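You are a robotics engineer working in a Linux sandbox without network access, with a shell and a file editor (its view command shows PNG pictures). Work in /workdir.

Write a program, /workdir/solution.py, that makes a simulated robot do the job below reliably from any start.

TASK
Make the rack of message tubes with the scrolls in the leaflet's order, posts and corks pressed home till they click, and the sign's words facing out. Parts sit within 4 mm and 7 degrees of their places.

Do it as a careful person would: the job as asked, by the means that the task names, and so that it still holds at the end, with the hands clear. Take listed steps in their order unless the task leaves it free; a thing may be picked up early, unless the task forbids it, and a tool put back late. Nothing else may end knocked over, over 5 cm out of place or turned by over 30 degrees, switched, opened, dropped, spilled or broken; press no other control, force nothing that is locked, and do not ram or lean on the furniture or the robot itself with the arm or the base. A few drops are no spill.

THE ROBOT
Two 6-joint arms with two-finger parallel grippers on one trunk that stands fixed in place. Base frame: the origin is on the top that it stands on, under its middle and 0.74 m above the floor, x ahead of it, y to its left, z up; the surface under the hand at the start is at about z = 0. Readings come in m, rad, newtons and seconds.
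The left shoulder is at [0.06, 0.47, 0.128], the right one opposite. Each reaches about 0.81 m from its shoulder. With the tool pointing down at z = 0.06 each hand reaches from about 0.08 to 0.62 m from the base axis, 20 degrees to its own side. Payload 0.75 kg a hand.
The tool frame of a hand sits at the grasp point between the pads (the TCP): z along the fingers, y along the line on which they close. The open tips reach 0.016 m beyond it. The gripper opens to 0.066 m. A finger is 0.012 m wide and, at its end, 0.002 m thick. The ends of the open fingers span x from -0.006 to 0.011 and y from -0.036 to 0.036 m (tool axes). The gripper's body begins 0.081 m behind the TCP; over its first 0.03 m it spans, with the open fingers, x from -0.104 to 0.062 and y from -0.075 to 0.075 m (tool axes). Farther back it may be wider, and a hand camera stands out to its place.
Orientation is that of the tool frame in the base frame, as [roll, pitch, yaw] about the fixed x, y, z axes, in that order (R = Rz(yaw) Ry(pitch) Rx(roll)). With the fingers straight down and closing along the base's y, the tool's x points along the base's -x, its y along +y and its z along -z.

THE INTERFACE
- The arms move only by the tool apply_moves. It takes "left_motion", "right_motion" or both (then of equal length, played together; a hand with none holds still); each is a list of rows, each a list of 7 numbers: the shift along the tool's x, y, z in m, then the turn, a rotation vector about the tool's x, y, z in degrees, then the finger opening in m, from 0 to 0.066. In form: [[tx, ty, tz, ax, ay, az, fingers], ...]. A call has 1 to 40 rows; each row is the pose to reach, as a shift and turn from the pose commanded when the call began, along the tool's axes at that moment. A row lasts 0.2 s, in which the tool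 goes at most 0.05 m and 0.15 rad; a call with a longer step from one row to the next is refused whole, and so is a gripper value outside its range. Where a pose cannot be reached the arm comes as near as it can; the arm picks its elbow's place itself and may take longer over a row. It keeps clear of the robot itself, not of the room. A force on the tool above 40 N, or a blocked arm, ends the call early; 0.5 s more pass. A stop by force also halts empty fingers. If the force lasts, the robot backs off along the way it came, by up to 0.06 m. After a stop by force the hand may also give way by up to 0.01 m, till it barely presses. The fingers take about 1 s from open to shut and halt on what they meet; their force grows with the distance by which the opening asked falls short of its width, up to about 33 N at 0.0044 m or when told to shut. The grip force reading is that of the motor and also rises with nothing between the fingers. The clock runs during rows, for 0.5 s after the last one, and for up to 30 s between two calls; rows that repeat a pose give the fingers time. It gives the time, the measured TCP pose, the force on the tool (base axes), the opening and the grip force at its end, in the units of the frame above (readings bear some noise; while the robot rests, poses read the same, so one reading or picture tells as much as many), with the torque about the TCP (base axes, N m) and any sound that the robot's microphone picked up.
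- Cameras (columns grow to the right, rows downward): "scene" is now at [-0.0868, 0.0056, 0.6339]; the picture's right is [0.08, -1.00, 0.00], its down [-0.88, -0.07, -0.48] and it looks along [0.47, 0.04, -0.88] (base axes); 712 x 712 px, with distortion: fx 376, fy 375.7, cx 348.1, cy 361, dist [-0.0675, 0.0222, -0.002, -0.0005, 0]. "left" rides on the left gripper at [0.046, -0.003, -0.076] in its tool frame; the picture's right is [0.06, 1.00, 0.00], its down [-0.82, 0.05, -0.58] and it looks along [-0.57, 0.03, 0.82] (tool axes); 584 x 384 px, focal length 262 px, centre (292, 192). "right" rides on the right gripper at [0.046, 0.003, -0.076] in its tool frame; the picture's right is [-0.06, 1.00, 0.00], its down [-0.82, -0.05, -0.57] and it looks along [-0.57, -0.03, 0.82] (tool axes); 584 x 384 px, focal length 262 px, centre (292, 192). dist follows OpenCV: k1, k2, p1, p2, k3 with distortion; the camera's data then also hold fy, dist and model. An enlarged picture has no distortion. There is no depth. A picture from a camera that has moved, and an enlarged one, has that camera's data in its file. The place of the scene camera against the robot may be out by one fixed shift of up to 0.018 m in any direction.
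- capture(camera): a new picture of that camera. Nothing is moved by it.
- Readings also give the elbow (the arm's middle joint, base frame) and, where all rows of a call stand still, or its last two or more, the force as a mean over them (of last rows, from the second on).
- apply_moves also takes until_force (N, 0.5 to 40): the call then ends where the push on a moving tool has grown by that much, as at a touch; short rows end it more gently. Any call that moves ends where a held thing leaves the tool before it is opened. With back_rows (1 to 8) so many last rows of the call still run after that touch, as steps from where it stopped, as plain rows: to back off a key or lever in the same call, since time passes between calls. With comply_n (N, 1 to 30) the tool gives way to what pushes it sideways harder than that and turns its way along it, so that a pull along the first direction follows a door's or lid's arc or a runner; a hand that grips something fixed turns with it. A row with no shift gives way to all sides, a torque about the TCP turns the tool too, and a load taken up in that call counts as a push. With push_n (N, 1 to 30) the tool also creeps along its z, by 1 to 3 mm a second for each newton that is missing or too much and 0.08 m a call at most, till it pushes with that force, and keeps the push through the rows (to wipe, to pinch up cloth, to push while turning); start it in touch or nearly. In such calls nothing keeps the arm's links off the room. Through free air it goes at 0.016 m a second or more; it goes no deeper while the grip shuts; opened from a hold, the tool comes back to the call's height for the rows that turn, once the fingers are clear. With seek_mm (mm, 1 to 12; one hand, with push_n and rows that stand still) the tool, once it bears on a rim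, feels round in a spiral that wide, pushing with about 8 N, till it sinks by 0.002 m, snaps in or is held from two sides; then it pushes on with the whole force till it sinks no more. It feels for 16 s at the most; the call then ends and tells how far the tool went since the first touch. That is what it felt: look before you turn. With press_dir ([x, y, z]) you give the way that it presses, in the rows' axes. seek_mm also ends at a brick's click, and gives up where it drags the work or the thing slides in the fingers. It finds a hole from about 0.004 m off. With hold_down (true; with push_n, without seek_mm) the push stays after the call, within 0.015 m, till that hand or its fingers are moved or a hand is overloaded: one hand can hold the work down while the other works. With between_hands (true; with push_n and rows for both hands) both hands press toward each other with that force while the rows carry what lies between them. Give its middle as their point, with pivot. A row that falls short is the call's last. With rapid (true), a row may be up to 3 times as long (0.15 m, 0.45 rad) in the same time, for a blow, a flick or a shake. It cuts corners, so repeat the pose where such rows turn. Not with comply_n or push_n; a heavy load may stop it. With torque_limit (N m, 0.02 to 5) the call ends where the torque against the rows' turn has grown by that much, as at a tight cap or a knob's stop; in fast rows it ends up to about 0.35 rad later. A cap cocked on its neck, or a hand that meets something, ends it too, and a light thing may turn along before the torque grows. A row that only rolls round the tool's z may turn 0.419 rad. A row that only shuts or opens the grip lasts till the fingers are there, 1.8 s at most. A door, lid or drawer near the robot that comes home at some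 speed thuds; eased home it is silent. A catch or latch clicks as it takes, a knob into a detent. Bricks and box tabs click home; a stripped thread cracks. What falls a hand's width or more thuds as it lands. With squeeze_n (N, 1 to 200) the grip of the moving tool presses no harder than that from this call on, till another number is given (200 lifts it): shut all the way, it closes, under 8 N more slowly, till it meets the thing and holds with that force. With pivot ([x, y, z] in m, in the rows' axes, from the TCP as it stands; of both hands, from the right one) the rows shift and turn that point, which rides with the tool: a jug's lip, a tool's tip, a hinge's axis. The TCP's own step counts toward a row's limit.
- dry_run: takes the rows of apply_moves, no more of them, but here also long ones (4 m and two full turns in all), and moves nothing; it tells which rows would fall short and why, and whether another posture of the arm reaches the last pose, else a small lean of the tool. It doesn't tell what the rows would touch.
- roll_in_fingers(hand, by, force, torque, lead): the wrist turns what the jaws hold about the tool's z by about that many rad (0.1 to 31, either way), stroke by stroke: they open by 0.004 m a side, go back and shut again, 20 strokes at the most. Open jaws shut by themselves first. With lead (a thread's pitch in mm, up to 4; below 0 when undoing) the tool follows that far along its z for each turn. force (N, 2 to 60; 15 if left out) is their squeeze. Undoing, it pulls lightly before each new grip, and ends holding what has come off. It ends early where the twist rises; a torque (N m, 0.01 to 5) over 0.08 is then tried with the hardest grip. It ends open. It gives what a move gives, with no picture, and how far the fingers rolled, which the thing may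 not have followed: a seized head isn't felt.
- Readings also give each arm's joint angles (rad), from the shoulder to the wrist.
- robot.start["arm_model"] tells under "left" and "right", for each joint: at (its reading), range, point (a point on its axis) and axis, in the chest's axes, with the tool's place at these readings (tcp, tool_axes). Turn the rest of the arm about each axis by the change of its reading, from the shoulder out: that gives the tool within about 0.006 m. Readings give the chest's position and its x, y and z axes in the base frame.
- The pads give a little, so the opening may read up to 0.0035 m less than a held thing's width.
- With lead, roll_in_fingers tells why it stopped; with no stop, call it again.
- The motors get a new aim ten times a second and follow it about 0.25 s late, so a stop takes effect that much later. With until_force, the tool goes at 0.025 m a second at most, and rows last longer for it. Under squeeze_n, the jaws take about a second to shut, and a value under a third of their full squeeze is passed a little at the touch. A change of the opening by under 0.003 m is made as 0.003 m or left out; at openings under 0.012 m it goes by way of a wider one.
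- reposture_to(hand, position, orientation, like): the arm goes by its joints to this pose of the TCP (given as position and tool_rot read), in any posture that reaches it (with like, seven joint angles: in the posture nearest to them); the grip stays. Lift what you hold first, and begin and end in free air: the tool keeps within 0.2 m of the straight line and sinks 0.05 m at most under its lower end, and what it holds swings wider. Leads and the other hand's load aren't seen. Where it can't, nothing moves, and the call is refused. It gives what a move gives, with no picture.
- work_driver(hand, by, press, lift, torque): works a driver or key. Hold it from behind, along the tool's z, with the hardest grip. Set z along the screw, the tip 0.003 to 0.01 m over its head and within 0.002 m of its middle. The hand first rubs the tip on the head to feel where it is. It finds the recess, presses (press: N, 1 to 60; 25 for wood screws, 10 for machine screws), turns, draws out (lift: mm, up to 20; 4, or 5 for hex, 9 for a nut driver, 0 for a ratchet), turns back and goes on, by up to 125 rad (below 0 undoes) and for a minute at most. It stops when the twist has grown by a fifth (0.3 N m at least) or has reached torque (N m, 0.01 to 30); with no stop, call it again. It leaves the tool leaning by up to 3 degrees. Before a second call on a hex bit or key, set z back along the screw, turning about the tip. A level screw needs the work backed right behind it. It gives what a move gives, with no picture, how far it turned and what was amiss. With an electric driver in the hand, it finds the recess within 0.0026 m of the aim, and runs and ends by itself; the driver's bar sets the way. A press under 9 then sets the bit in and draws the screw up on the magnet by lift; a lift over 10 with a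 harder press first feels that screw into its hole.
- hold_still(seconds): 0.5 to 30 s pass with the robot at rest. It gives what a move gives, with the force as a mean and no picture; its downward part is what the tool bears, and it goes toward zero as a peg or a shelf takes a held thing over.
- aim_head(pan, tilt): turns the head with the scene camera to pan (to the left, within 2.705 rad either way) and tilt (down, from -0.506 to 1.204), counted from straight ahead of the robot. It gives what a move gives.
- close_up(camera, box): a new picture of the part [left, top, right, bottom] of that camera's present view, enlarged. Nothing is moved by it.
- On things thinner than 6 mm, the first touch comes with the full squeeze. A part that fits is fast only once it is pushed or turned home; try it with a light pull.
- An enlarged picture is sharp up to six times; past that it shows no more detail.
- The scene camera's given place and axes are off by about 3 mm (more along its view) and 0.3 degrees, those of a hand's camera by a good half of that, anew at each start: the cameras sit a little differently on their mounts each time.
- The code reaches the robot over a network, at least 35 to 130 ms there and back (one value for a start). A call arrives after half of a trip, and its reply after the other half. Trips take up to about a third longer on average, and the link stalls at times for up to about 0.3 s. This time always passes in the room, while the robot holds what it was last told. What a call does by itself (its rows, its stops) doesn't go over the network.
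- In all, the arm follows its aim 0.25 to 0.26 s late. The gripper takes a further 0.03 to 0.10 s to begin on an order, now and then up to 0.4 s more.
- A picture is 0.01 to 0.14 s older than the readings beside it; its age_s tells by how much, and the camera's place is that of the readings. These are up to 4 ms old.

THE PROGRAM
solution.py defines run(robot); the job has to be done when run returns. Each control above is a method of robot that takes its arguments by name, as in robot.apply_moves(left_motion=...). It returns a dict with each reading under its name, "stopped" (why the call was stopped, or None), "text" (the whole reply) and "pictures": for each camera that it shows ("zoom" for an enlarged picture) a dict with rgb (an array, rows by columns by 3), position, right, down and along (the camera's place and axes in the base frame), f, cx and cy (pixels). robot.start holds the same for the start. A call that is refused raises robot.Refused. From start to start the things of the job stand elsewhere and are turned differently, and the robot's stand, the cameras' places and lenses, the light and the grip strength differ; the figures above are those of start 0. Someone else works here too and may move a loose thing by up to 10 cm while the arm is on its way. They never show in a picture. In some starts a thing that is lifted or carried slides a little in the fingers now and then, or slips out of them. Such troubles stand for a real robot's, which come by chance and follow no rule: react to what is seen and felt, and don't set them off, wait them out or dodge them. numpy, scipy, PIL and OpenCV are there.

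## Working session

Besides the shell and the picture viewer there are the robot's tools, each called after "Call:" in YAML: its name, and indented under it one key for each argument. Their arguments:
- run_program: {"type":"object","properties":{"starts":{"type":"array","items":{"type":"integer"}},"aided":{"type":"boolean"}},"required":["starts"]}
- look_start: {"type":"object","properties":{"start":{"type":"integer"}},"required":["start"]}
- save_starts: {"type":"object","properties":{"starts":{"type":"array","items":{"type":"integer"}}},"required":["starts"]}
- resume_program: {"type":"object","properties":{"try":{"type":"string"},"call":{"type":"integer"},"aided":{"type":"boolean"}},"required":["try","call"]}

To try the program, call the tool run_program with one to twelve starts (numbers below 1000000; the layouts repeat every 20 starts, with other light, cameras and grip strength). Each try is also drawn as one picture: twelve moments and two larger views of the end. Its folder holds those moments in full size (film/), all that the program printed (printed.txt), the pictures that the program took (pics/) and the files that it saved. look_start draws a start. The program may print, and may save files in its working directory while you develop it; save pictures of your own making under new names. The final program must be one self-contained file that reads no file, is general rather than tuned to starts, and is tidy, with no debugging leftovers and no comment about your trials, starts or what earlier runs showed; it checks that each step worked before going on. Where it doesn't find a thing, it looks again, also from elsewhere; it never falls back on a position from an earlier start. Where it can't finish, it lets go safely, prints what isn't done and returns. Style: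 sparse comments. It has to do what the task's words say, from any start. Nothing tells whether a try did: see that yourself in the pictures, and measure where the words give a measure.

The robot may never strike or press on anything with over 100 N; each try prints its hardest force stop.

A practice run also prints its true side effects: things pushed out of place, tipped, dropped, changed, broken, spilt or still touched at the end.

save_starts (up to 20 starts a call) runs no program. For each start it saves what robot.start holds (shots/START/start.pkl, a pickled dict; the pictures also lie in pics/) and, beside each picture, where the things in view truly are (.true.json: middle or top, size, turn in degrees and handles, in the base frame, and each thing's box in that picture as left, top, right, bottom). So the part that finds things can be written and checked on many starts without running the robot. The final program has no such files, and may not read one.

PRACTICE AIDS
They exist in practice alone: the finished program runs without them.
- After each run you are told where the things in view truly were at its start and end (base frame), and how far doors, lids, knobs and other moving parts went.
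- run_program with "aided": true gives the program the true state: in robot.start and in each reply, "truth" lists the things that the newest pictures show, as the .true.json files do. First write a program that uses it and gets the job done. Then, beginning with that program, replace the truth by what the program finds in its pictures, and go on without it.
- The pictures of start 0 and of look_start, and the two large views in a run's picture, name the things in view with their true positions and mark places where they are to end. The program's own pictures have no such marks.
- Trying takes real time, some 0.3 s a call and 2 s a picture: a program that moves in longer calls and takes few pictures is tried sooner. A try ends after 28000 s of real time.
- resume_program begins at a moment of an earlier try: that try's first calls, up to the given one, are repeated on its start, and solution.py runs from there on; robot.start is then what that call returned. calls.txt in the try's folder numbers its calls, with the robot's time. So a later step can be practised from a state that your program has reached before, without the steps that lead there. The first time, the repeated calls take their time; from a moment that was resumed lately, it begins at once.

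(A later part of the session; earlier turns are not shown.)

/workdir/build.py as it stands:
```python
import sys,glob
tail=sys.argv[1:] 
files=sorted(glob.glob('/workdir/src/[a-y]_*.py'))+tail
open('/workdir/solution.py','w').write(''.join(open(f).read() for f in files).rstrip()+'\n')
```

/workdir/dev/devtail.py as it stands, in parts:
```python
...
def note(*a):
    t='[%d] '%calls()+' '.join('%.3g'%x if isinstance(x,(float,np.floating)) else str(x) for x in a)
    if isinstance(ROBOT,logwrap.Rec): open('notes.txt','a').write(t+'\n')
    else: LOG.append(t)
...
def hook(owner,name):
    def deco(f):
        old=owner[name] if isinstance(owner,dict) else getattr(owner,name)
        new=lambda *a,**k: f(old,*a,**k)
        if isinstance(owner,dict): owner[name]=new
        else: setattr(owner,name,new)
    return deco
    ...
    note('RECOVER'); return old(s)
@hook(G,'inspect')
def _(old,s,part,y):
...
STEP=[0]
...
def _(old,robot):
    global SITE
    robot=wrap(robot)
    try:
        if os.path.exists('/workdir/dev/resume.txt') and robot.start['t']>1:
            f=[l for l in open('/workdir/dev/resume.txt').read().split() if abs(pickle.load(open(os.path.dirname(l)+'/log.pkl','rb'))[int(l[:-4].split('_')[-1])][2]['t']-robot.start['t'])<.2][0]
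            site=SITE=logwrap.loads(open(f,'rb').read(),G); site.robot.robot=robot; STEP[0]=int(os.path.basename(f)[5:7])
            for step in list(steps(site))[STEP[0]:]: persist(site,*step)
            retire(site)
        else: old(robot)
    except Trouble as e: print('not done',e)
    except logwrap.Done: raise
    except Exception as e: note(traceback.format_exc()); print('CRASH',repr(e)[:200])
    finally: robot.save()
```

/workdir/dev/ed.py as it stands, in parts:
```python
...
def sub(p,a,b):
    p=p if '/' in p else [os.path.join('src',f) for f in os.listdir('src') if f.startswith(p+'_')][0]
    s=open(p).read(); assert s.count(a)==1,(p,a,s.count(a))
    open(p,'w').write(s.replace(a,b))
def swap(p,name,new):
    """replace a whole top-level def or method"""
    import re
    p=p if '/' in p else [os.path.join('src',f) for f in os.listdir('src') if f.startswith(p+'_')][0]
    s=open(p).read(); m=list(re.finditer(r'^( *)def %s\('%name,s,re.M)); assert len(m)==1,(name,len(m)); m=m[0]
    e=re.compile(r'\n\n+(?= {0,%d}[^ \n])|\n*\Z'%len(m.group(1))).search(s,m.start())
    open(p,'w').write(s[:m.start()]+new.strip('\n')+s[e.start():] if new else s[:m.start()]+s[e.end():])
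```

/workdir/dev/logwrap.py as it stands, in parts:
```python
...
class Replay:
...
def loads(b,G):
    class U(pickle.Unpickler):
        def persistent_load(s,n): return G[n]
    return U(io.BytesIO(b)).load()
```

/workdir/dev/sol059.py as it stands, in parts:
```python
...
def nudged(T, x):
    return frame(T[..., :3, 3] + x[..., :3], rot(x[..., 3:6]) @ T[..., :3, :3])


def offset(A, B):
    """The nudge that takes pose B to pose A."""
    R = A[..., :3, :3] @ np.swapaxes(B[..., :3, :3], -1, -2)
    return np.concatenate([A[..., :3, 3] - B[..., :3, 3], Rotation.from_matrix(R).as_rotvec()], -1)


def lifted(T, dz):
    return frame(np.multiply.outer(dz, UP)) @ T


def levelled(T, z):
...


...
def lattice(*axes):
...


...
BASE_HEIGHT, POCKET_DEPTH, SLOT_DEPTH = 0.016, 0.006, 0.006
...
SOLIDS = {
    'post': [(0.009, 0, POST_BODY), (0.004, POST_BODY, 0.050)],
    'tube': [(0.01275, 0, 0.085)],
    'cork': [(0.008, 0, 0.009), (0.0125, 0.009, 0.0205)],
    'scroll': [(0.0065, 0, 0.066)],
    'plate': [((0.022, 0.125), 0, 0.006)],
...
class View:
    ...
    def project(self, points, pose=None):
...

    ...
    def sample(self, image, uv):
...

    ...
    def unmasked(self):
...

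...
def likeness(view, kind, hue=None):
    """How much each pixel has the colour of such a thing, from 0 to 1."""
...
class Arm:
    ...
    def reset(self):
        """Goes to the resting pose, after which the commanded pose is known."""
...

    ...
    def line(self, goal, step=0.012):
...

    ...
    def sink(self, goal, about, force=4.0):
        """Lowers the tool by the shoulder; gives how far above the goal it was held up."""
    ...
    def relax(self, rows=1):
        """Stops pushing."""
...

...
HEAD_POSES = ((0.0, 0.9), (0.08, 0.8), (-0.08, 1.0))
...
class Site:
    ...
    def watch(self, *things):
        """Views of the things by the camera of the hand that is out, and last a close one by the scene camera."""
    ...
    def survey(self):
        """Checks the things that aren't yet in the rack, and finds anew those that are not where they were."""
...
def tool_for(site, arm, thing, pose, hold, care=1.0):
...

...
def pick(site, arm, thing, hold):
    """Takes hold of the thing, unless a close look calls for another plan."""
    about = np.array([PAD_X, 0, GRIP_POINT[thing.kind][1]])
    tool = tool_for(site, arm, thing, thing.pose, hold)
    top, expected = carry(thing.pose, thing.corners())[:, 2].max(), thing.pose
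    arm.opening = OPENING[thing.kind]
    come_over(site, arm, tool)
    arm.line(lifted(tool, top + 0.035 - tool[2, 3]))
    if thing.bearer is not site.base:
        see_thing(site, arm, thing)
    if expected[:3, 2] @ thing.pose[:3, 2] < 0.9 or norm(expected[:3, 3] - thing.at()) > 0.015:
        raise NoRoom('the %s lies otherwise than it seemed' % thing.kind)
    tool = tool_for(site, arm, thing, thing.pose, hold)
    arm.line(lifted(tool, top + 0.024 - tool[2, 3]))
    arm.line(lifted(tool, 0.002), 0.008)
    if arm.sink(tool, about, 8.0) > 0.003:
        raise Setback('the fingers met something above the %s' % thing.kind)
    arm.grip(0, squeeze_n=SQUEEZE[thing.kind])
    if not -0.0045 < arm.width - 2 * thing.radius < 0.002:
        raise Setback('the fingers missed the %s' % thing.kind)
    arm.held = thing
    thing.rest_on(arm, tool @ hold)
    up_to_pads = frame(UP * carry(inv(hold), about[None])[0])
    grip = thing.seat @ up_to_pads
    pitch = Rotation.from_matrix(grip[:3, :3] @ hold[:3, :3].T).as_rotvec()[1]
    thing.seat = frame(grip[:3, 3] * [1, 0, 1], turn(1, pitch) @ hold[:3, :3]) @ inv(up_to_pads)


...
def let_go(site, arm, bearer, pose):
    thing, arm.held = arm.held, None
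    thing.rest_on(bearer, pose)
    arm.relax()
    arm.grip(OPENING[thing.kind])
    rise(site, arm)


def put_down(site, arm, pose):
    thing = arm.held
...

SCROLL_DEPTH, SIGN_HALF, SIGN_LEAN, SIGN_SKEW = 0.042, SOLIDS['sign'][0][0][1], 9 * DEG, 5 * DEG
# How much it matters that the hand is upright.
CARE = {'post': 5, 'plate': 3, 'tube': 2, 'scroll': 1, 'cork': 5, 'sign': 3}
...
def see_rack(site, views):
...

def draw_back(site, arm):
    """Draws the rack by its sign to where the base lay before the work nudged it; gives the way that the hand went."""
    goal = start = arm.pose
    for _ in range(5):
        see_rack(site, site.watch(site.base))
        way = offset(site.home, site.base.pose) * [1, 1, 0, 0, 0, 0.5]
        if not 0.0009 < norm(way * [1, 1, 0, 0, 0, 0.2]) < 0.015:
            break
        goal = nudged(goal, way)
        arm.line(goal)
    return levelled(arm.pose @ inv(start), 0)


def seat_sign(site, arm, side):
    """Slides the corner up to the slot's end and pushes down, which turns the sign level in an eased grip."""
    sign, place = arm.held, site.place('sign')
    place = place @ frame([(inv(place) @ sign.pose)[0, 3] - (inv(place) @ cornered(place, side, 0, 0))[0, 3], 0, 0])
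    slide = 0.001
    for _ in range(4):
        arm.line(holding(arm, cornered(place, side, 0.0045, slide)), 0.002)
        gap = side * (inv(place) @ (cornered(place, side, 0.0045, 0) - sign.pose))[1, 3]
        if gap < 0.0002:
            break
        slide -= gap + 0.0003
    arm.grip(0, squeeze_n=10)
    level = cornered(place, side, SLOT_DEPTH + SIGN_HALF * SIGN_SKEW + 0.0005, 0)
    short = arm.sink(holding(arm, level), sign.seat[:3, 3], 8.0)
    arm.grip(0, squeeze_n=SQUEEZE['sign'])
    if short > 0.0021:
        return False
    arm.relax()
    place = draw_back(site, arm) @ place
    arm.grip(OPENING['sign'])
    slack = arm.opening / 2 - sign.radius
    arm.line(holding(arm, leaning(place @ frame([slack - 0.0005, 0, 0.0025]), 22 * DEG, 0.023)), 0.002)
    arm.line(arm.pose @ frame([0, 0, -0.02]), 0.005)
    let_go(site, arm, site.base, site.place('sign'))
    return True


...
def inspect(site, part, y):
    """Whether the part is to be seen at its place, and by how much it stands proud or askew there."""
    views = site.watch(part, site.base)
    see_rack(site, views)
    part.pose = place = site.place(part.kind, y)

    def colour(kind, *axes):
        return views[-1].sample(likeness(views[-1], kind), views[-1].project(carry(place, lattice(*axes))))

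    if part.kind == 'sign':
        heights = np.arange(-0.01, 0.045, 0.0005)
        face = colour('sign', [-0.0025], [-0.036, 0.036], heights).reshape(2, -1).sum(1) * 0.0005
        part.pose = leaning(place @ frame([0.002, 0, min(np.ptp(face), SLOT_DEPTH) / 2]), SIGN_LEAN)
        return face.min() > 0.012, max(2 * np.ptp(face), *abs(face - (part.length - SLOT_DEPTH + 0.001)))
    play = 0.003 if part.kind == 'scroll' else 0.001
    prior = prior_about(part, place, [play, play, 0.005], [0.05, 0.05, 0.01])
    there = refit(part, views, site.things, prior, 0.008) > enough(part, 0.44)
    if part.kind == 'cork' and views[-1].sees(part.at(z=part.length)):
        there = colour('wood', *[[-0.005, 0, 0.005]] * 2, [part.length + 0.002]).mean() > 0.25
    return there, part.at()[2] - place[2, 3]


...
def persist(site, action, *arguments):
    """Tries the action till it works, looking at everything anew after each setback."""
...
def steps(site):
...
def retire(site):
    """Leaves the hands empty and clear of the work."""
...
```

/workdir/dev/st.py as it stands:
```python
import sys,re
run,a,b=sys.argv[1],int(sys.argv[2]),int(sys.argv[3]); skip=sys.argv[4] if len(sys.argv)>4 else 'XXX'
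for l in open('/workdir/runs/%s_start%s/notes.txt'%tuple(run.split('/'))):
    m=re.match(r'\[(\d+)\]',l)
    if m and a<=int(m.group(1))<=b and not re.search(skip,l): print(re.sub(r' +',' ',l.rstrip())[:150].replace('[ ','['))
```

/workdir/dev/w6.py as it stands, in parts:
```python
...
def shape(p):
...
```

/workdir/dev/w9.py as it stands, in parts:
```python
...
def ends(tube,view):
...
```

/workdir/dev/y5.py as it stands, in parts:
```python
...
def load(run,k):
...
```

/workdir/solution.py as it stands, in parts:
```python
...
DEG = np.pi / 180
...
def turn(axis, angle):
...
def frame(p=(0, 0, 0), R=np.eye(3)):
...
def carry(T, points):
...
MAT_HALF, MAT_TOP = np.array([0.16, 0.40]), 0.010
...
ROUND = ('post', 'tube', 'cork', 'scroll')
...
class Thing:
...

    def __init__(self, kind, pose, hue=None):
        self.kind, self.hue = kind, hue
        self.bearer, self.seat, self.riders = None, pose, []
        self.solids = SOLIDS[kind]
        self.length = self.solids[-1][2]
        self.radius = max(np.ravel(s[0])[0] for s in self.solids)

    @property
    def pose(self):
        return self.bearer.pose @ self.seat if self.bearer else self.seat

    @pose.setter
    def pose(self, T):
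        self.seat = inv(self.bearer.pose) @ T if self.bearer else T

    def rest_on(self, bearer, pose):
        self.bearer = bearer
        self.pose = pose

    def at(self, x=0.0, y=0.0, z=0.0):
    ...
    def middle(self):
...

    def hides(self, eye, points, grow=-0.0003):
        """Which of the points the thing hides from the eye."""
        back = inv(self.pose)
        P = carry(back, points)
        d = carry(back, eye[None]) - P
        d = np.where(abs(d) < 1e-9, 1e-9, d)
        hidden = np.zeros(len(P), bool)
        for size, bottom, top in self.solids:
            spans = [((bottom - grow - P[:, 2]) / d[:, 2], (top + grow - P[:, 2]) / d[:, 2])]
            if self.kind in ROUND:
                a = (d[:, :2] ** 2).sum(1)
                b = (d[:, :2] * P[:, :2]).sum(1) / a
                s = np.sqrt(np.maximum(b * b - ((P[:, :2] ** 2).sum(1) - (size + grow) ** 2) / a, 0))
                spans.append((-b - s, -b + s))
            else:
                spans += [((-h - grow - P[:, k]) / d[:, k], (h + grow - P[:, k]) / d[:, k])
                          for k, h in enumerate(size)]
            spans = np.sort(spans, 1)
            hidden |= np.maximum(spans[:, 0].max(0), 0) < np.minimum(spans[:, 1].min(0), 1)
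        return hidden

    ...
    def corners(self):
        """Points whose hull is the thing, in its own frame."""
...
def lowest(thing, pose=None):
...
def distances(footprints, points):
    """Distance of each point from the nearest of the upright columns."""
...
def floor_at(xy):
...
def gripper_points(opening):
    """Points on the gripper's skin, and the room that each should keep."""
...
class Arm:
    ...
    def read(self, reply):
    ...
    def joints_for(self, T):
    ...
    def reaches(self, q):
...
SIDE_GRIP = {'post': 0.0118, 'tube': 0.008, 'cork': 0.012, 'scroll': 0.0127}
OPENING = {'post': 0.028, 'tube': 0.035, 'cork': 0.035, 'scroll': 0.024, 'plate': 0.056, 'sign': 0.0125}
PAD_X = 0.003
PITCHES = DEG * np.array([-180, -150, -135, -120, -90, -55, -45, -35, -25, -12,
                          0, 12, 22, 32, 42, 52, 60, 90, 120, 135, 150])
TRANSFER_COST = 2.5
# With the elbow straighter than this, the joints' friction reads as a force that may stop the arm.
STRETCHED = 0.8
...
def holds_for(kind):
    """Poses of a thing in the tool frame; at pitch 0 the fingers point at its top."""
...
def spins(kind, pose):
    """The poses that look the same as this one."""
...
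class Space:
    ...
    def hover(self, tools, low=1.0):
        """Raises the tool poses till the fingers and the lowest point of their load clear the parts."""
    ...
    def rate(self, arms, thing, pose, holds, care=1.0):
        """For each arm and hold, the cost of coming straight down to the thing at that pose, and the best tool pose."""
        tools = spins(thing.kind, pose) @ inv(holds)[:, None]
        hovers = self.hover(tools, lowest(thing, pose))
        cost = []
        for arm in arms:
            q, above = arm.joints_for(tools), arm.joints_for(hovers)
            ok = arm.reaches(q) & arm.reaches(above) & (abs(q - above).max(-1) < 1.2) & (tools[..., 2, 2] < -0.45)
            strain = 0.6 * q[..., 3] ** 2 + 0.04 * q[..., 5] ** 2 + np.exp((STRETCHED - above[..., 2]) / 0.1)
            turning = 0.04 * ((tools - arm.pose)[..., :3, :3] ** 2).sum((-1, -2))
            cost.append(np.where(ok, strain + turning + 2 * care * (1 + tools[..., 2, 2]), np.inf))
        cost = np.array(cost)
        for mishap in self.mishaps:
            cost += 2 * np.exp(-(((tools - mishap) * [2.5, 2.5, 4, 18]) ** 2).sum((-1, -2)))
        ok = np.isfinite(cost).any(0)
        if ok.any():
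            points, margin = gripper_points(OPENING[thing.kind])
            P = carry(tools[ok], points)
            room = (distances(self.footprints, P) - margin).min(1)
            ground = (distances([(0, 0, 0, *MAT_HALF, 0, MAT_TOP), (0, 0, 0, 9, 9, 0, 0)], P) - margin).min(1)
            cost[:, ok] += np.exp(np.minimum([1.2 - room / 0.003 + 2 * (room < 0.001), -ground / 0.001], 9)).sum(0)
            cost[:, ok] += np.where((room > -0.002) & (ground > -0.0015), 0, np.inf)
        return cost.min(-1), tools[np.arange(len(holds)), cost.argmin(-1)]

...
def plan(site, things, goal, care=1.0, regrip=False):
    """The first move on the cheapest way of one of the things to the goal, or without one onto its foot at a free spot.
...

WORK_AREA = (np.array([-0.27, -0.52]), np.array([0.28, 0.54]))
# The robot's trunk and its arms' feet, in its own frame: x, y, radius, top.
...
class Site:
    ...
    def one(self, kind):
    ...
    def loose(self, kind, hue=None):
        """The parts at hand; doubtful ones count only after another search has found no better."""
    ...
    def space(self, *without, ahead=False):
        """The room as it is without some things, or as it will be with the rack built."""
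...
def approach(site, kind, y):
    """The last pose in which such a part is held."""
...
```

```bash
cd /workdir; cat > dev/p5.py <<'E'
import sys; sys.path.insert(0,'/workdir/dev')
exec(open('/workdir/solution.py').read())
import glob
d='/workdir/runs/061_start203'; ROBOT=logwrap.Replay(d)
s=SITE=logwrap.loads(open(glob.glob(d+'/state05_*')[0],'rb').read(),G)
t=max(s.loose('tube'),key=lambda t:t.middle[0]); print(t.middle*1e3,t.pose[:3,2]*100,'leaflet',s.one('leaflet').pose[:3,3]*1e3,s.one('leaflet').pose[:3,1]*100, s.origin[:3,3]*1e3)
t.pose=frame([.092,-.022,0])@t.pose
holds=holds_for('tube'); sp=s.space(t); arm=s.arms[0]
tools = spins('tube', t.pose) @ inv(holds)[:, None]
hovers = sp.hover(tools, lowest(t))
q, above = arm.joints_for(tools), arm.joints_for(hovers)
ok = arm.reaches(q) & arm.reaches(above) & (abs(q - above).max(-1) < 1.2) & (tools[..., 2, 2] < -0.45)
points, margin = gripper_points(OPENING['tube'])
for h,k in zip(*np.nonzero(ok)):
    P=carry(tools[h,k],points); D=distances(sp.footprints,P)-margin
    g=(distances([(0, 0, 0, *MAT_HALF, 0, MAT_TOP), (0, 0, 0, 9, 9, 0, 0)], P) - margin).min()
    print('  pitch',round(PITCHES[h]/DEG),k,'room %.1f ground %.1f'%(D.min()*1e3,g*1e3),points[D.argmin()]*1e3,P[D.argmin()]*1e3,'elbow %.2f %.2f'%(q[h,k,2],above[h,k,2]))
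print('  reach ok',ok.sum(1))
print(plan(s,[t],approach(s,'tube',0.08))[0])
E
python3 dev/p5.py; python3 dev/st.py 061/203 170 420 'peck|sink|grip|fit|ENTER|LETGO|INSPECT|ENDS' | cut -c1-300; python3 - <<'E'
import json
print(json.load(open('/workdir/start0/pics/000_scene.json')).keys())
import pickle
s=pickle.load(open('/workdir/shots/203/start.pkl','rb'))
for j in s['arm_model']['left']['joints'] if 'joints' in s['arm_model']['left'] else s['arm_model']['left']: print(j)
E
```

```text
[218.3 287.1  13.5] [ 99.5 -10.1  -0.1] leaflet [192.8  23.8  -0.1] [  1.  100.   -0.1] [-375.3  -14.3   -0. ]
  pitch -135 7 room -21.2 ground -15.1 [ 16.6  43.5 -50. ] [242.4 218.6  54. ] elbow 1.53 1.41
  pitch -135 9 room -28.2 ground -19.7 [ 28.   43.5 -50. ] [249.3 206.7  48.4] elbow 1.48 1.37
  pitch -120 5 room -15.0 ground 3.1 [ 28.   43.5 -62. ] [261.4 226.3  86.7] elbow 1.33 1.15
  pitch -120 7 room -26.9 ground -0.7 [ 28.   43.5 -50. ] [266.1 213.7  65.8] elbow 1.27 1.08
  pitch -120 9 room -33.9 ground -4.2 [ 16.6  43.5 -50. ] [255.4 206.8  46.8] elbow 1.19 1.01
  pitch 120 0 room -15.6 ground 3.1 [-29.  -43.5 -62. ] [267.4 225.7  90.2] elbow 1.30 1.11
  pitch 120 1 room -4.5 ground -0.7 [-23. -60. -78.] [254.6 230.  111.6] elbow 1.35 1.17
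  pitch 120 2 room -30.3 ground -0.7 [-104.  -24.  -88.] [318.3 212.1 142.1] elbow 1.23 1.04
  pitch 120 3 room -1.9 ground -4.2 [-20. -75. -78.] [252.9 239.1 123.2] elbow 1.39 1.24
  pitch 120 4 room -36.1 ground -4.2 [-104.    0.  -88.] [317.7 206.3 137.3] elbow 1.15 0.96
  pitch 135 0 room -13.8 ground 2.9 [-29.  -43.5 -50. ] [256.3 226.8  77.2] elbow 1.56 1.43
  pitch 135 2 room -22.5 ground -0.9 [-17.6 -43.5 -50. ] [247.2 217.1  58.9] elbow 1.51 1.39
  pitch 135 4 room -28.5 ground -4.3 [-29.  -43.5 -50. ] [254.  204.1  52.8] elbow 1.45 1.34
  reach ok [0 0 2 3 0 0 0 0 0 0 0 0 0 0 0 0 0 0 5 3 0]
inf
[198] STEP 6 tube -0.04
[198] PLAN tube cost 1.1 left from [82.2 104.1 52.4] up 1.0 pitch 32 goal cpu 0.2
[225] STEP 7 tube 0
[225] PLAN tube cost 0.695 left from [125.1 397.5 53.3] up 1.0 pitch 22 goal cpu 0.1
[252] STEP 8 tube 0.04
[252] PLAN tube cost 6.9 left from [218.3 287.1 13.5] up -0.0 pitch 120 (array([-78.7, 326.8, 22.7]), 0) cpu 1.7
[270] PLAN tube cost 2.59 left from [-101.2 289.7 22.8] up 0.0 pitch 42 goal cpu 0.1
[296] STEP 9 tube 0.08
[296] SETBACK no tube is to be seen
[296] RECOVER
[334] SURVEY c[-19 361 20]:1.39 c[17 177 21]:1.39 c[131 8 20]:1.35 c[27 275 21]:1.26 c[2 -410 10]:1.25 t[125 99 53]:0.99
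[334] PLAN tube cost 0.837 left from [125. 98.9 52.5] up 1.0 pitch 22 goal cpu 0.1
[363] STEP 10 scroll 0.08
[363] PLAN scroll cost 2.14 right from [72. -306.9 46. ] up 1.0 pitch 42 goal cpu 0.2
[387] STEP 11 scroll 0.04
[387] PLAN scroll cost 1.09 right from [72. -165.9 46.1] up 1.0 pitch 32 goal cpu 0.2
[411] STEP 12 scroll 0
[411] PLAN scroll cost 0.779 right from [72.1 -353.9 46. ] up 1.0 pitch 32 goal cpu 0.1
dict_keys(['position', 'right', 'down', 'along', 'f', 'cx', 'cy', 'fy', 'dist', 'model', 'age_s'])
at
range
point
axis
slides
tcp
tool_axes
```

```bash
cd /workdir; cat dev/ed.py; python3 - <<'E'
exec(open('/workdir/dev/ed.py').read())
sub('g',"np.array([0.28, 0.54])","np.array([0.325, 0.54])")
sub('f',"""        tools = spins(thing.kind, pose) @ inv(holds)[:, None]
        hovers""","""        tools, skews = spins(thing.kind, pose) @ inv(holds)[:, None], 0
        if thing.kind in ROUND and thing.lying and pose is thing.seat:
            skews, pads = np.repeat(SKEWS, tools.shape[1]), frame([PAD_X, 0, SIDE_GRIP[thing.kind]])
            tools = np.tile(tools @ pads, (len(SKEWS), 1, 1))
            tools = frame(tools[..., :3, 3], turn(2, skews) @ tools[..., :3, :3]) @ inv(pads)
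        hovers""")
sub('f',"        cost = np.array(cost)\n","        cost = np.array(cost) + 20 * abs(skews)\n")
sub('f',"TRANSFER_COST = 2.5\n","""# A lying part may be gripped askew where room is short; the closing fingers turn it straight.
SKEWS = DEG * np.array([0, -12, 12, -22, 22])
TRANSFER_COST = 2.5
""")
sub('b',"""    def hides(self""","""    @property
    def lying(self):
        return not self.bearer and abs(self.pose[2, 2]) < 0.9

    def hides(self""")
E
python3 build.py dev/devtail.py
cat > dev/m1.py <<'E'
import sys,glob; sys.path.insert(0,'/workdir/dev')
exec(open('/workdir/solution.py').read())
rng=np.random.default_rng(int(sys.argv[1])); full=SKEWS
stat={}
for d in sys.argv[2:]:
    f=glob.glob(d+'/state03_*')
    if not f: continue
    ROBOT=logwrap.Replay(d); s=SITE=logwrap.loads(open(f[0],'rb').read(),G)
    for t in [t for t in s.things if t.kind in ROUND and not t.bearer]:
        home=t.pose
        for k in range(12 if t.lying else 4):
            a=rng.uniform(0,7); r=rng.uniform(.04,.1); p=frame([r*np.cos(a),r*np.sin(a),0])@home
            t.pose=p; P=carry(p,t.corners()); fl=floor_at(P)
            if np.ptp(fl)>0 or fl[0]!=floor_at(carry(home,t.corners())).max() or P[:,0].max()>.355: t.pose=home; continue
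            sp=s.space(t)
            if distances(sp.footprints,P*[1,1,0]).min()<.01: t.pose=home; continue
            c=[]
            for SKEWS in (full[:1],full):
                c.append(sp.rate(s.arms,t,t.pose,holds_for(t.kind))[0].min())
            e=stat.setdefault((t.kind,t.lying),[0,0,0]); e[0]+=1; e[1]+=np.isinf(c[0]); e[2]+=np.isinf(c[1])
            if np.isinf(c[0]) or c[0]>20: print(d[-8:],t.kind,t.lying,(t.middle*1e3).round(),(t.pose[:3,2]*10).round(),np.round(c,1))
            t.pose=home
print(stat)
E
ls -d runs/05[4578]* | awk -F start '!s[$2%20]++' > /tmp/lay.txt; wc -l /tmp/lay.txt; time python3 dev/m1.py 0 $(cat /tmp/lay.txt)
```

```text
import os; os.chdir('/workdir')
def sub(p,a,b):
    p=p if '/' in p else [os.path.join('src',f) for f in os.listdir('src') if f.startswith(p+'_')][0]
    s=open(p).read(); assert s.count(a)==1,(p,a,s.count(a))
    open(p,'w').write(s.replace(a,b))
def swap(p,name,new):
    """replace a whole top-level def or method"""
    import re
    p=p if '/' in p else [os.path.join('src',f) for f in os.listdir('src') if f.startswith(p+'_')][0]
    s=open(p).read(); m=list(re.finditer(r'^( *)def %s\('%name,s,re.M)); assert len(m)==1,(name,len(m)); m=m[0]
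    e=re.compile(r'\n\n+(?= {0,%d}[^ \n])|\n*\Z'%len(m.group(1))).search(s,m.start())
    open(p,'w').write(s[:m.start()]+new.strip('\n')+s[e.start():] if new else s[:m.start()]+s[e.end():])
20 /tmp/lay.txt
start100 cork True [  22. -342.   12.] [ 0. -9.  5.] [ inf 13.4]
start103 tube True [241. 376.  12.] [10. -1. -0.] [inf inf]
start103 tube True [246. 363.  12.] [10. -1. -0.] [inf inf]
start103 tube True [258. 372.  12.] [10. -1. -0.] [inf inf]
start109 tube True [270. 248.  10.] [10. -1.  1.] [inf inf]
{('tube', np.False_): [95, np.int64(0), np.int64(0)], ('tube', np.True_): [79, np.int64(4), np.int64(4)], ('cork', np.False_): [114, np.int64(0), np.int64(0)], ('cork', np.True_): [16, np.int64(1), np.int64(0)]}
real	0m53.077s
user	0m47.637s
sys	0m1.165s
```

```bash
cd /workdir; cat > dev/p6.py <<'E'
import sys; sys.path.insert(0,'/workdir/dev')
exec(open('/workdir/solution.py').read())
import glob
d='/workdir/runs/061_start203'; ROBOT=logwrap.Replay(d)
s=SITE=logwrap.loads(open(glob.glob(d+'/state08_*')[0],'rb').read(),G)
t=max(s.loose('tube'),key=lambda t:t.middle[0]); home=t.pose
for dy in (-.05,-.04,-.03,-.022,-.01,0,.03,.06,.1):
  row=[]
  for dx in (-.03,0,.03,.06,.092):
    t.pose=frame([dx,dy,0])@home
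    c,T=s.space(t).rate(s.arms,t,t.pose,holds_for('tube')); a,h=np.unravel_index(c.argmin(),c.shape)
    row.append('%5.1f p%4d s%3d'%(c.min(),PITCHES[h]/DEG,np.arcsin(np.cross((T[a,h]@holds_for('tube')[h])[:3,2],t.pose[:3,2])[2])/DEG))
  print(dy,row)
E
python3 dev/p6.py
```

```text
-0.05 ['  inf p-180 s  0', '  5.6 p 119 s 11', '  inf p-180 s  0', '  inf p-180 s  0', '  inf p-180 s  0']
-0.04 ['  inf p-180 s  0', '  5.5 p 119 s 11', '  inf p-180 s  0', '  inf p-180 s  0', '  inf p-180 s  0']
-0.03 ['  inf p-180 s  0', '  2.7 p 119 s  0', ' 14.1 p 135 s 21', ' 13.7 p 135 s 21', ' 13.3 p 135 s 21']
-0.022 ['  inf p-180 s  0', '  1.1 p 119 s  0', '  3.2 p 119 s  0', '  8.6 p 119 s 11', ' 11.6 p 135 s 21']
-0.01 ['  7.9 p -90 s-11', '  0.5 p 119 s  0', '  0.8 p 119 s  0', '  2.6 p 119 s  0', '  7.5 p 119 s 11']
0 ['  4.3 p  90 s  0', '  0.5 p 119 s  0', '  0.5 p 119 s  0', '  0.8 p 119 s  0', '  7.1 p 119 s 11']
0.03 ['  1.5 p  90 s  0', '  0.4 p 119 s  0', '  0.4 p 119 s  0', '  0.4 p 119 s  0', '  0.9 p 119 s  0']
0.06 ['  1.1 p  90 s  0', '  0.4 p 119 s  0', '  0.4 p 119 s  0', '  0.4 p 119 s  0', '  0.4 p 119 s  0']
0.1 ['  0.7 p  90 s  0', '  0.4 p 119 s  0', '  0.4 p 119 s  0', '  0.4 p 119 s  0', '  0.4 p 119 s  0']
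```

```bash
cd /workdir; python3 - <<'E'
exec(open('/workdir/dev/ed.py').read())
sub('i',"SCROLL_DEPTH, SIGN_HALF, SIGN_LEAN, SIGN_SKEW = 0.042, SOLIDS['sign'][0][0][1], 9 * DEG, 5 * DEG\n",
"SCROLL_DEPTH, SIGN_HALF, SIGN_LEAN, SIGN_SKEW = 0.042, SOLIDS['sign'][0][0][1], 9 * DEG, 5 * DEG\n"
"SIGN_SHOWS = SOLIDS['sign'][0][2] - SLOT_DEPTH + 0.0005\n")
swap('i','draw_back','''
def sign_faces(view, pose):
    """How high the sign's coloured face shows near each of its ends."""
    points = carry(pose, lattice([-0.0025], [-0.036, 0.036], np.arange(-0.01, 0.045, 0.0005)))
    return view.sample(likeness(view, 'sign'), view.project(points)).reshape(2, -1).sum(1) * 0.0005


def draw_back(site, arm):
    """Draws the rack by its sign to where the base lay before the work nudged it; false if the sign isn't down."""
    sign, goal = arm.held, arm.pose
    for round_ in range(8):
        views = site.watch(site.base)
        see_rack(site, views)
        proud = max(0, sign_faces(views[-1].unmasked(), sign.pose).max() - SIGN_SHOWS)
        way = offset(site.home, site.base.pose) * [1, 1, 0, 0, 0, 0.5]
        if proud > 0.002:
            if arm.sink(lifted(arm.pose, -proud), sign.seat[:3, 3], 4.0) > 0.002:
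                break
        elif round_ < 5 and 0.0009 < norm(way * [1, 1, 0, 0, 0, 0.2]) < 0.015:
            goal = lifted(nudged(goal, way), arm.pose[2, 3] - goal[2, 3] - proud)
            arm.line(lifted(goal, -0.0015))
        else:
            return True
    return False
''')
sub('i',"""    if short > 0.0021:
        return False
    arm.relax()
    place = draw_back(site, arm) @ place
""","""    arm.relax()
    seated = arm.pose
    if short > 0.0021 or not draw_back(site, arm):
        return False
    place = levelled(arm.pose @ inv(seated), 0) @ place
""")
sub('i',"""

    def colour(kind, *axes):
        return views[-1].sample(likeness(views[-1], kind), views[-1].project(carry(place, lattice(*axes))))

    if part.kind == 'sign':
        heights = np.arange(-0.01, 0.045, 0.0005)
        face = colour('sign', [-0.0025], [-0.036, 0.036], heights).reshape(2, -1).sum(1) * 0.0005
""","""
    if part.kind == 'sign':
        face = sign_faces(views[-1], place)
""")
sub('i',"*abs(face - (part.length - SLOT_DEPTH + 0.001)))","*abs(face - SIGN_SHOWS - 0.0005))")
sub('i',"""        there = colour('wood', *[[-0.005, 0, 0.005]] * 2, [part.length + 0.002]).mean() > 0.25
""","""        cap = carry(place, lattice(*[[-0.005, 0, 0.005]] * 2, [part.length + 0.002]))
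        there = views[-1].sample(likeness(views[-1], 'wood'), views[-1].project(cap)).mean() > 0.25
""")
sub('dev/devtail.py',"""        if os.path.exists('/workdir/dev/resume.txt') and robot.start['t']>1:
""","""        if os.path.exists('/workdir/dev/force.py') and robot.start['t']>1:
            exec(open('/workdir/dev/force.py').read(),G,dict(robot=robot))
        elif os.path.exists('/workdir/dev/resume.txt') and robot.start['t']>1:
""")
sub('dev/devtail.py',"""@hook(G,'inspect')""","""@hook(G,'sign_faces')
def _(old,*a):
    r=old(*a); note('  faces',r*1e3); return r
@hook(G,'inspect')""")
E
cat > dev/force.py <<'E'
import glob
global SITE
site=SITE=logwrap.loads(open(glob.glob('/workdir/runs/061_start203/state09_*')[0],'rb').read(),G); site.robot.robot=robot; STEP[0]=9
for arm in site.arms: arm.read(robot.start); arm.reset()
site.robot('aim_head',pan=HEAD_POSES[0][0],tilt=HEAD_POSES[0][1])
site.survey()
persist(site,*list(steps(site))[9])
retire(site)
E
python3 build.py dev/devtail.py; sed -n 278,292p runs/059_start203/calls.txt | tr '\n' ';'
```

```text
278 404.9 s apply_moves;279 405.0 s capture;280 405.3 s close_up;281 409.7 s apply_moves;282 411.9 s apply_moves;283 412.1 s capture;284 412.3 s close_up;285 414.3 s apply_moves;286 416.7 s apply_moves;287 419.8 s apply_moves;288 420.6 s reposture_to;289 420.8 s close_up;290 420.9 s close_up;291 421.0 s close_up;292 423.0 s apply_moves;
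```

Call:
resume_program:
  try: "059_start203"
  call: 288
  aided: true

```text
start 203: the program ran to its end; ended at 792 s after 239 calls; force stops 0; side effects: none; picture: runs/062_start203/film.png
truly, at the start (base frame, m): rack top plate middle [0.27, 0.015, 0.021], turned -90.0 degrees; message tube middle [0.491, 0.413, 0.053], turned 81.0 degrees; pink message scroll middle [0.437, -0.292, 0.046], turned -90.0 degrees; message tube middle [0.585, 0.303, 0.012], turned 84.0 degrees; yellow message scroll middle [0.437, -0.151, 0.046], turned -90.0 degrees; message tube middle [0.325, 0.308, 0.053], turned -26.0 degrees; green message scroll middle [0.437, -0.339, 0.046], turned -90.0 degrees; message tube middle [0.49, 0.114, 0.053], turned -2.0 degrees; blue message scroll middle [0.437, -0.198, 0.046], turned -90.0 degrees; message tube middle [0.447, 0.119, 0.053], turned -109.0 degrees; purple message scroll middle [0.437, -0.245, 0.046], turned -90.0 degrees; rack sign middle [0.27, -0.225, 0.025], turned -90.0 degrees; rack post middle [0.214, 0.102, 0.019], turned -5.0 degrees; rack post middle [0.238, 0.318, 0.019], turned -140.0 degrees; cork stopper middle [0.346, 0.376, 0.021], turned -38.0 degrees; cork stopper middle [0.392, 0.29, 0.021], turned 95.0 degrees
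truly, at the end (base frame, m): rack top plate middle [0.387, 0.014, 0.069], turned -90.0 degrees; message tube middle [0.386, 0.015, 0.063], turned 41.0 degrees; pink message scroll middle [0.437, -0.292, 0.046], turned -90.0 degrees; message tube middle [0.677, 0.281, 0.012], turned 84.0 degrees; yellow message scroll middle [0.437, -0.151, 0.046], turned -90.0 degrees; message tube middle [0.386, -0.065, 0.063], turned -57.0 degrees; green message scroll middle [0.437, -0.339, 0.046], turned -90.0 degrees; message tube middle [0.387, 0.055, 0.063], turned -23.0 degrees; blue message scroll middle [0.437, -0.198, 0.046], turned -90.0 degrees; message tube middle [0.386, -0.025, 0.063], turned -130.0 degrees; purple message scroll middle [0.437, -0.245, 0.046], turned -90.0 degrees; rack sign middle [0.27, -0.225, 0.025], turned -90.0 degrees; rack post middle [0.387, 0.125, 0.051], turned -96.0 degrees; rack post middle [0.387, -0.095, 0.051], turned 65.0 degrees; cork stopper middle [0.346, 0.376, 0.021], turned -38.0 degrees; cork stopper middle [0.392, 0.29, 0.021], turned 95.0 degrees
setback: the tube can't be gripped as it is needed
setback: the tube can't be gripped as it is needed
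setback: the tube can't be gripped as it is needed
setback: the tube can't be gripped as it is needed
setback: the tube can't be gripped as it is needed
setback: the tube can't be gripped as it is needed
not done too many setbacks
```

```bash
cd /workdir; grep -E "SURVEY|PLAN|SETBACK" runs/062_start203/notes.txt | cut -c1-250 | head -30; ls runs/062_start203/*.jpg | tr '\n' ' '; ls runs/062_start203/pics | grep png | head -20 | tr '\n' ' '
```

```text
[37] SURVEY c[-19 360  20]:1.39 c[ 17 177  20]:1.39 c[131   8  20]:1.35 c[ 27 274  21]:1.26 c[   2 -410   10]:1.25 t[315 265  12]:0.83
[37] PLAN none tube
[37] PLAN none tube
[37] PLAN none tube
[37] PLAN none tube
[37] SETBACK the tube can't be gripped as it is needed
[67] SURVEY c[-19 360  21]:1.39 c[ 17 177  21]:1.39 c[131   8  20]:1.35 c[ 27 274  21]:1.26 c[   2 -410   10]:1.25 t[164 -44  19]:0.81
[67] PLAN tube cost 14.8 right from [164.4 -44.4  19.3] up -0.1 pitch 135 (array([-91.2, 133.2,  22.7]), 0) cpu 1.5
[71] SETBACK the tube lies otherwise than it seemed
[72] PLAN none tube
[72] PLAN cork cost 1.65 left from [130.5   7.5  20.3] up 1.0 pitch -35 (array([-130.,  360.,   10.]), 1) cpu 1.2
[91] PLAN none tube
[91] PLAN none tube
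[91] PLAN none tube
[91] SETBACK the tube can't be gripped as it is needed
[129] SURVEY c[-19 360  21]:1.39 c[ 17 177  20]:1.39 c[-132  359   20]:1.35 c[ 27 274  21]:1.26 c[   2 -410   10]:1.25 t[174  -8  11]:0.81
[129] PLAN none tube
[129] PLAN none tube
[129] PLAN none tube
[129] PLAN none tube
[129] SETBACK the tube can't be gripped as it is needed
[168] SURVEY c[-19 360  21]:1.39 c[ 17 177  20]:1.39 c[-132  359   21]:1.35 c[ 27 275  20]:1.26 c[   2 -410   10]:1.25 t[314 264  13]:0.64
[168] PLAN none tube
[168] PLAN none tube
[168] PLAN none tube
[168] PLAN none tube
[168] SETBACK the tube can't be gripped as it is needed
[201] SURVEY c[-19 360  21]:1.39 c[ 17 177  20]:1.39 c[-132  359   21]:1.35 c[ 27 275  20]:1.26 c[   2 -410   10]:1.25 t[314 264  13]:0.61
[201] PLAN none tube
[201] PLAN none tube
runs/062_start203/o0037s.jpg runs/062_start203/o0067s.jpg runs/062_start203/o0071.jpg runs/062_start203/o0077.jpg runs/062_start203/o0086.jpg runs/062_start203/o0086s.jpg runs/062_start203/o0129s.jpg runs/062_start203/o0168s.jpg runs/062_start203/o0201s.jpg runs/062_start203/o0239s.jpg 331_zoom.png 332_zoom.png 333_zoom.png 336_left.png 339_left.png 343_left.png 346_left.png 349_left.png 353_right.png 356_right.png 360_right.png 363_right.png 366_right.png 372_zoom.png 373_zoom.png 374_zoom.png 378_left.png 381_left.png 384_left.png 387_left.png 
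```

```bash
cd /workdir; python3 - <<'E'
import cv2,numpy as np
d='runs/062_start203/'
a=cv2.imread(d+'o0037s.jpg'); b=cv2.imread(d+'o0067s.jpg'); print(a.shape)
h,w=a.shape[:2]
top=np.vstack([x[:h//3,w//5:w*3//4] for x in (a,b)])
top=cv2.resize(top,(1168,top.shape[0]*1168//top.shape[1]))
c=np.hstack([cv2.imread(d+'pics/'+n) for n in ('339_left.png','349_left.png')])
cv2.imwrite('v/a.png',np.vstack([top,c]))
E
```

```text
(720, 1763, 3)
```

View /workdir/v/a.png

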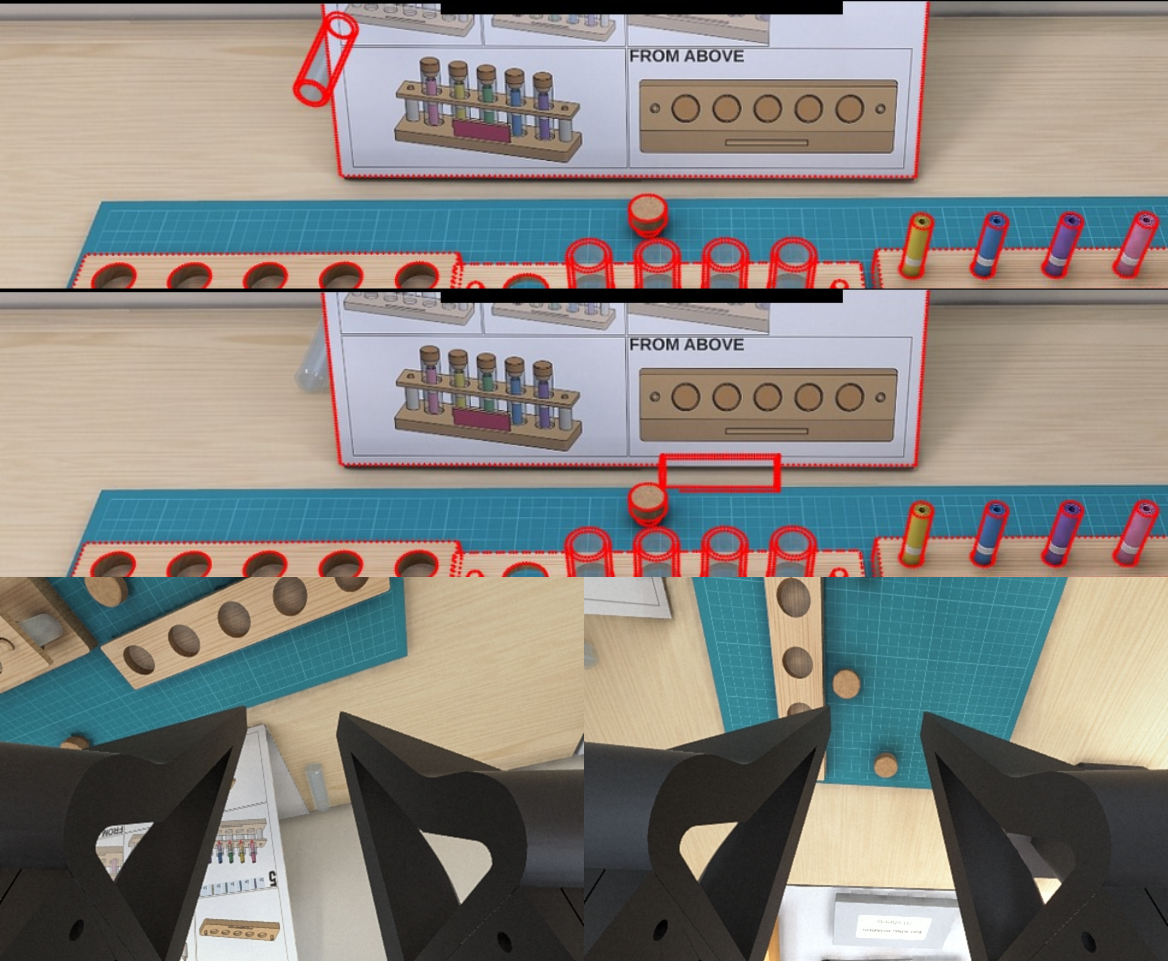

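```bash
cd /workdir; cat > dev/p7.py <<'E'
import sys; sys.path.insert(0,'/workdir/dev')
exec(open('/workdir/solution.py').read())
import glob
d='/workdir/runs/062_start203'; ROBOT=logwrap.Replay(d)
s=SITE=logwrap.loads(open(glob.glob(d+'/state09_*')[0],'rb').read(),G)
t=s.loose('tube')[0]; print(t.middle*1e3,t.pose[:3,2]*100,t.surety,'leaflet',s.one('leaflet').pose[:3,3]*1e3,s.one('leaflet').pose[:3,1]*100)
holds=holds_for('tube'); sp=s.space(t); arm=s.arms[0]
tools = spins('tube', t.pose) @ inv(holds)[:, None]
SK=DEG*np.array([0,12,22,32])
skews, pads = np.repeat(SK, tools.shape[1]), frame([PAD_X, 0, .008])
tools = np.tile(tools @ pads, (len(SK), 1, 1))
tools = frame(tools[..., :3, 3], turn(2, -skews) @ tools[..., :3, :3]) @ inv(pads)
hovers = sp.hover(tools, lowest(t))
q, above = arm.joints_for(tools), arm.joints_for(hovers)
ok = (tools[..., 2, 2] < -0.45)&(q[...,2]>.3)
points, margin = gripper_points(OPENING['tube'])
np.set_printoptions(precision=2)
for h,k in zip(*np.nonzero(ok)):
    P=carry(tools[h,k],points); D=distances(sp.footprints,P)-margin
    g=(distances([(0, 0, 0, *MAT_HALF, 0, MAT_TOP), (0, 0, 0, 9, 9, 0, 0)], P) - margin).min()
    if D.min()>-.008 and g>-.003: print('  pitch',round(PITCHES[h]/DEG),k,'room %.1f ground %.1f'%(D.min()*1e3,g*1e3),q[h,k,2:],above[h,k,2:],arm.reaches(q[h,k]),arm.reaches(above[h,k]))
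E
python3 dev/p7.py; python3 -c "
import pickle
s=pickle.load(open('/workdir/shots/203/start.pkl','rb')); print(s['arm_model']['left']['range'])"
```

```text
[315.2 264.8  11.8] [-99.3  11.6  -0.2] 0.010055080714543752 leaflet [192.8  23.8  -0.1] [  1.  100.   -0.1]
  pitch -55 7 room -6.7 ground -2.7 [ 1.42 -0.15  0.41 -0.06] [ 1.24 -0.08  0.74 -0.14] True True
  pitch -55 17 room -0.9 ground -2.7 [ 1.38 -0.45  0.5   0.41] [ 1.2  -0.28  0.81  0.2 ] True True
  pitch -55 27 room 4.7 ground -2.7 [ 1.32 -0.58  0.62  0.68] [ 1.13 -0.41  0.91  0.45] True True
  pitch -55 37 room 9.8 ground -2.7 [ 1.24 -0.63  0.76  0.87] [ 1.03 -0.49  1.05  0.64] True True
  pitch -45 7 room -3.1 ground -2.7 [ 1.58 -0.06  0.12 -0.16] [ 1.44 -0.    0.45 -0.22] False True
  pitch -45 15 room -7.5 ground 1.1 [ 1.56 -0.06  0.15  0.14] [ 1.42 -0.01  0.49  0.08] False True
  pitch -45 17 room 6.0 ground -2.7 [ 1.55 -0.9   0.25  0.86] [ 1.41 -0.4   0.52  0.32] False True
  pitch -45 25 room -1.5 ground 1.1 [ 1.54 -0.73  0.24  0.95] [ 1.4  -0.32  0.53  0.51] False True
  pitch -45 27 room 10.1 ground -2.7 [ 1.5  -1.    0.42  1.1 ] [ 1.36 -0.6   0.65  0.63] True True
  pitch -45 35 room 2.3 ground 1.1 [ 1.49 -0.91  0.4   1.28] [ 1.35 -0.53  0.65  0.84] True True
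  pitch -45 36 room -4.4 ground -2.7 [ 1.56 -0.79  0.19  1.28] [ 1.43 -0.3   0.48  0.76] False True
  pitch -45 37 room 10.4 ground -2.7 [ 1.41 -0.99  0.59  1.22] [ 1.27 -0.7   0.81  0.85] True True
  pitch -35 7 room -4.9 ground -2.4 [ 1.69  2.82  0.15 -3.05] [ 1.6   0.34  0.17 -0.56] False False
  pitch -35 15 room -4.1 ground 1.4 [ 1.68 -2.99  0.12  3.06] [ 1.58 -0.06  0.19  0.14] False False
  pitch -35 17 room 8.5 ground -2.4 [ 1.68 -2.19  0.22  2.13] [ 1.58 -0.75  0.25  0.67] False True
  pitch -35 25 room 3.5 ground 1.4 [ 1.66 -2.    0.22  2.22] [ 1.56 -0.75  0.29  0.94] False True
  pitch -35 26 room -6.5 ground -2.4 [ 1.69 -2.8   0.15  3.16] [ 1.6  -0.26  0.17  0.61] False False
  pitch -35 27 room 10.4 ground -2.4 [ 1.63 -1.73  0.37  1.82] [ 1.53 -0.99  0.43  1.02] False True
  pitch -35 35 room 10.2 ground 1.4 [ 1.61 -1.62  0.39  1.99] [ 1.51 -0.95  0.48  1.26] False True
  pitch -35 36 room 3.0 ground -2.4 [ 1.67 -2.    0.26  2.5 ] [ 1.57 -0.87  0.31  1.34] False True
  pitch -35 37 room 10.7 ground -2.4 [ 1.54 -1.48  0.54  1.71] [ 1.45 -1.03  0.63  1.17] False True
  pitch 52 2 room -6.5 ground -2.7 [ 1.5  -0.15  0.3   3.07] [ 1.34 -0.06  0.64  2.98] False False
  pitch 52 12 room 1.1 ground -2.7 [ 1.47 -0.55  0.4  -2.63] [ 1.3  -0.32  0.7  -2.9 ] True False
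  pitch 52 20 room -2.7 ground 1.1 [ 1.46 -0.36  0.39 -2.56] [ 1.29 -0.2   0.71 -2.74] True True
  pitch 52 22 room 9.4 ground -2.7 [ 1.41 -0.69  0.54 -2.34] [ 1.24 -0.46  0.81 -2.64] True True
  pitch 52 30 room 3.8 ground 1.1 [ 1.41 -0.57  0.5  -2.2 ] [ 1.24 -0.37  0.79 -2.46] True True
  pitch 52 31 room -5.4 ground -2.7 [ 1.49 -0.25  0.31 -2.41] [ 1.33 -0.12  0.64 -2.55] True True
  pitch 52 32 room 10.3 ground -2.7 [ 1.32 -0.74  0.69 -2.16] [ 1.15 -0.55  0.95 -2.43] True True
  pitch 60 2 room -7.8 ground -2.5 [ 1.36 -0.16  0.54  3.09] [ 1.16 -0.1   0.87  3.01] False False
  pitch 60 12 room -2.0 ground -2.5 [ 1.32 -0.37  0.62 -2.81] [ 1.11 -0.26  0.95 -2.96] True False
  pitch 60 20 room -6.7 ground 1.3 [ 1.31 -0.17  0.61 -2.74] [ 1.1  -0.12  0.95 -2.82] True True
  pitch 60 22 room 3.1 ground -2.5 [ 1.25 -0.47  0.73 -2.56] [ 1.04 -0.35  1.04 -2.74] True True
  pitch 60 30 room -1.5 ground 1.3 [ 1.27 -0.32  0.68 -2.45] [ 1.06 -0.23  1.01 -2.58] True True
  pitch 60 32 room 9.5 ground -2.5 [ 1.17 -0.53  0.86 -2.37] [ 0.94 -0.42  1.16 -2.56] True True
[[-3.05433, 3.05433], [-1.81514, 1.22173], [0.0, 0.0], [0.03491, 3.10669], [-3.05433, 3.05433], [-1.8326, 2.19911], [-3.05433, 3.05433]]
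```

```bash
cd /workdir; python3 - <<'E'
exec(open('/workdir/dev/ed.py').read())
sub('f',"[0, -12, 12, -22, 22]","[0, -12, 12, -23, 23, -34, 34]")
sub('h',"""    tool = tool_for(site, arm, thing, thing.pose, hold)
    arm.line(lifted(tool, top + 0.024""","""    tool = tool_for(site, arm, thing, thing.pose, hold)
    arm.opening += 0.02 * norm(np.cross((tool @ hold)[:3, 2], thing.pose[:3, 2]))
    arm.line(lifted(tool, top + 0.024""")
E
python3 build.py dev/devtail.py; python3 dev/p6.py
```

```text
-0.05 ['  inf p-180 s  0', '  5.6 p 119 s 11', '  inf p-180 s  0', '  inf p-180 s  0', '  inf p-180 s  0']
-0.04 ['  inf p-180 s  0', '  5.5 p 119 s 11', '  inf p-180 s  0', '  inf p-180 s  0', '  inf p-180 s  0']
-0.03 ['  inf p-180 s  0', '  2.7 p 119 s  0', ' 14.5 p 135 s 22', ' 14.0 p 135 s 22', ' 13.6 p 135 s 22']
-0.022 ['  inf p-180 s  0', '  1.1 p 119 s  0', '  3.2 p 119 s  0', '  8.6 p 119 s 11', ' 11.9 p-119 s 22']
-0.01 ['  7.9 p -90 s-11', '  0.5 p 119 s  0', '  0.8 p 119 s  0', '  2.6 p 119 s  0', '  7.5 p 119 s 11']
0 ['  4.3 p  90 s  0', '  0.5 p 119 s  0', '  0.5 p 119 s  0', '  0.8 p 119 s  0', '  7.1 p 119 s 11']
0.03 ['  1.5 p  90 s  0', '  0.4 p 119 s  0', '  0.4 p 119 s  0', '  0.4 p 119 s  0', '  0.9 p 119 s  0']
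0.06 ['  1.1 p  90 s  0', '  0.4 p 119 s  0', '  0.4 p 119 s  0', '  0.4 p 119 s  0', '  0.4 p 119 s  0']
0.1 ['  0.7 p  90 s  0', '  0.4 p 119 s  0', '  0.4 p 119 s  0', '  0.4 p 119 s  0', '  0.4 p 119 s  0']
```

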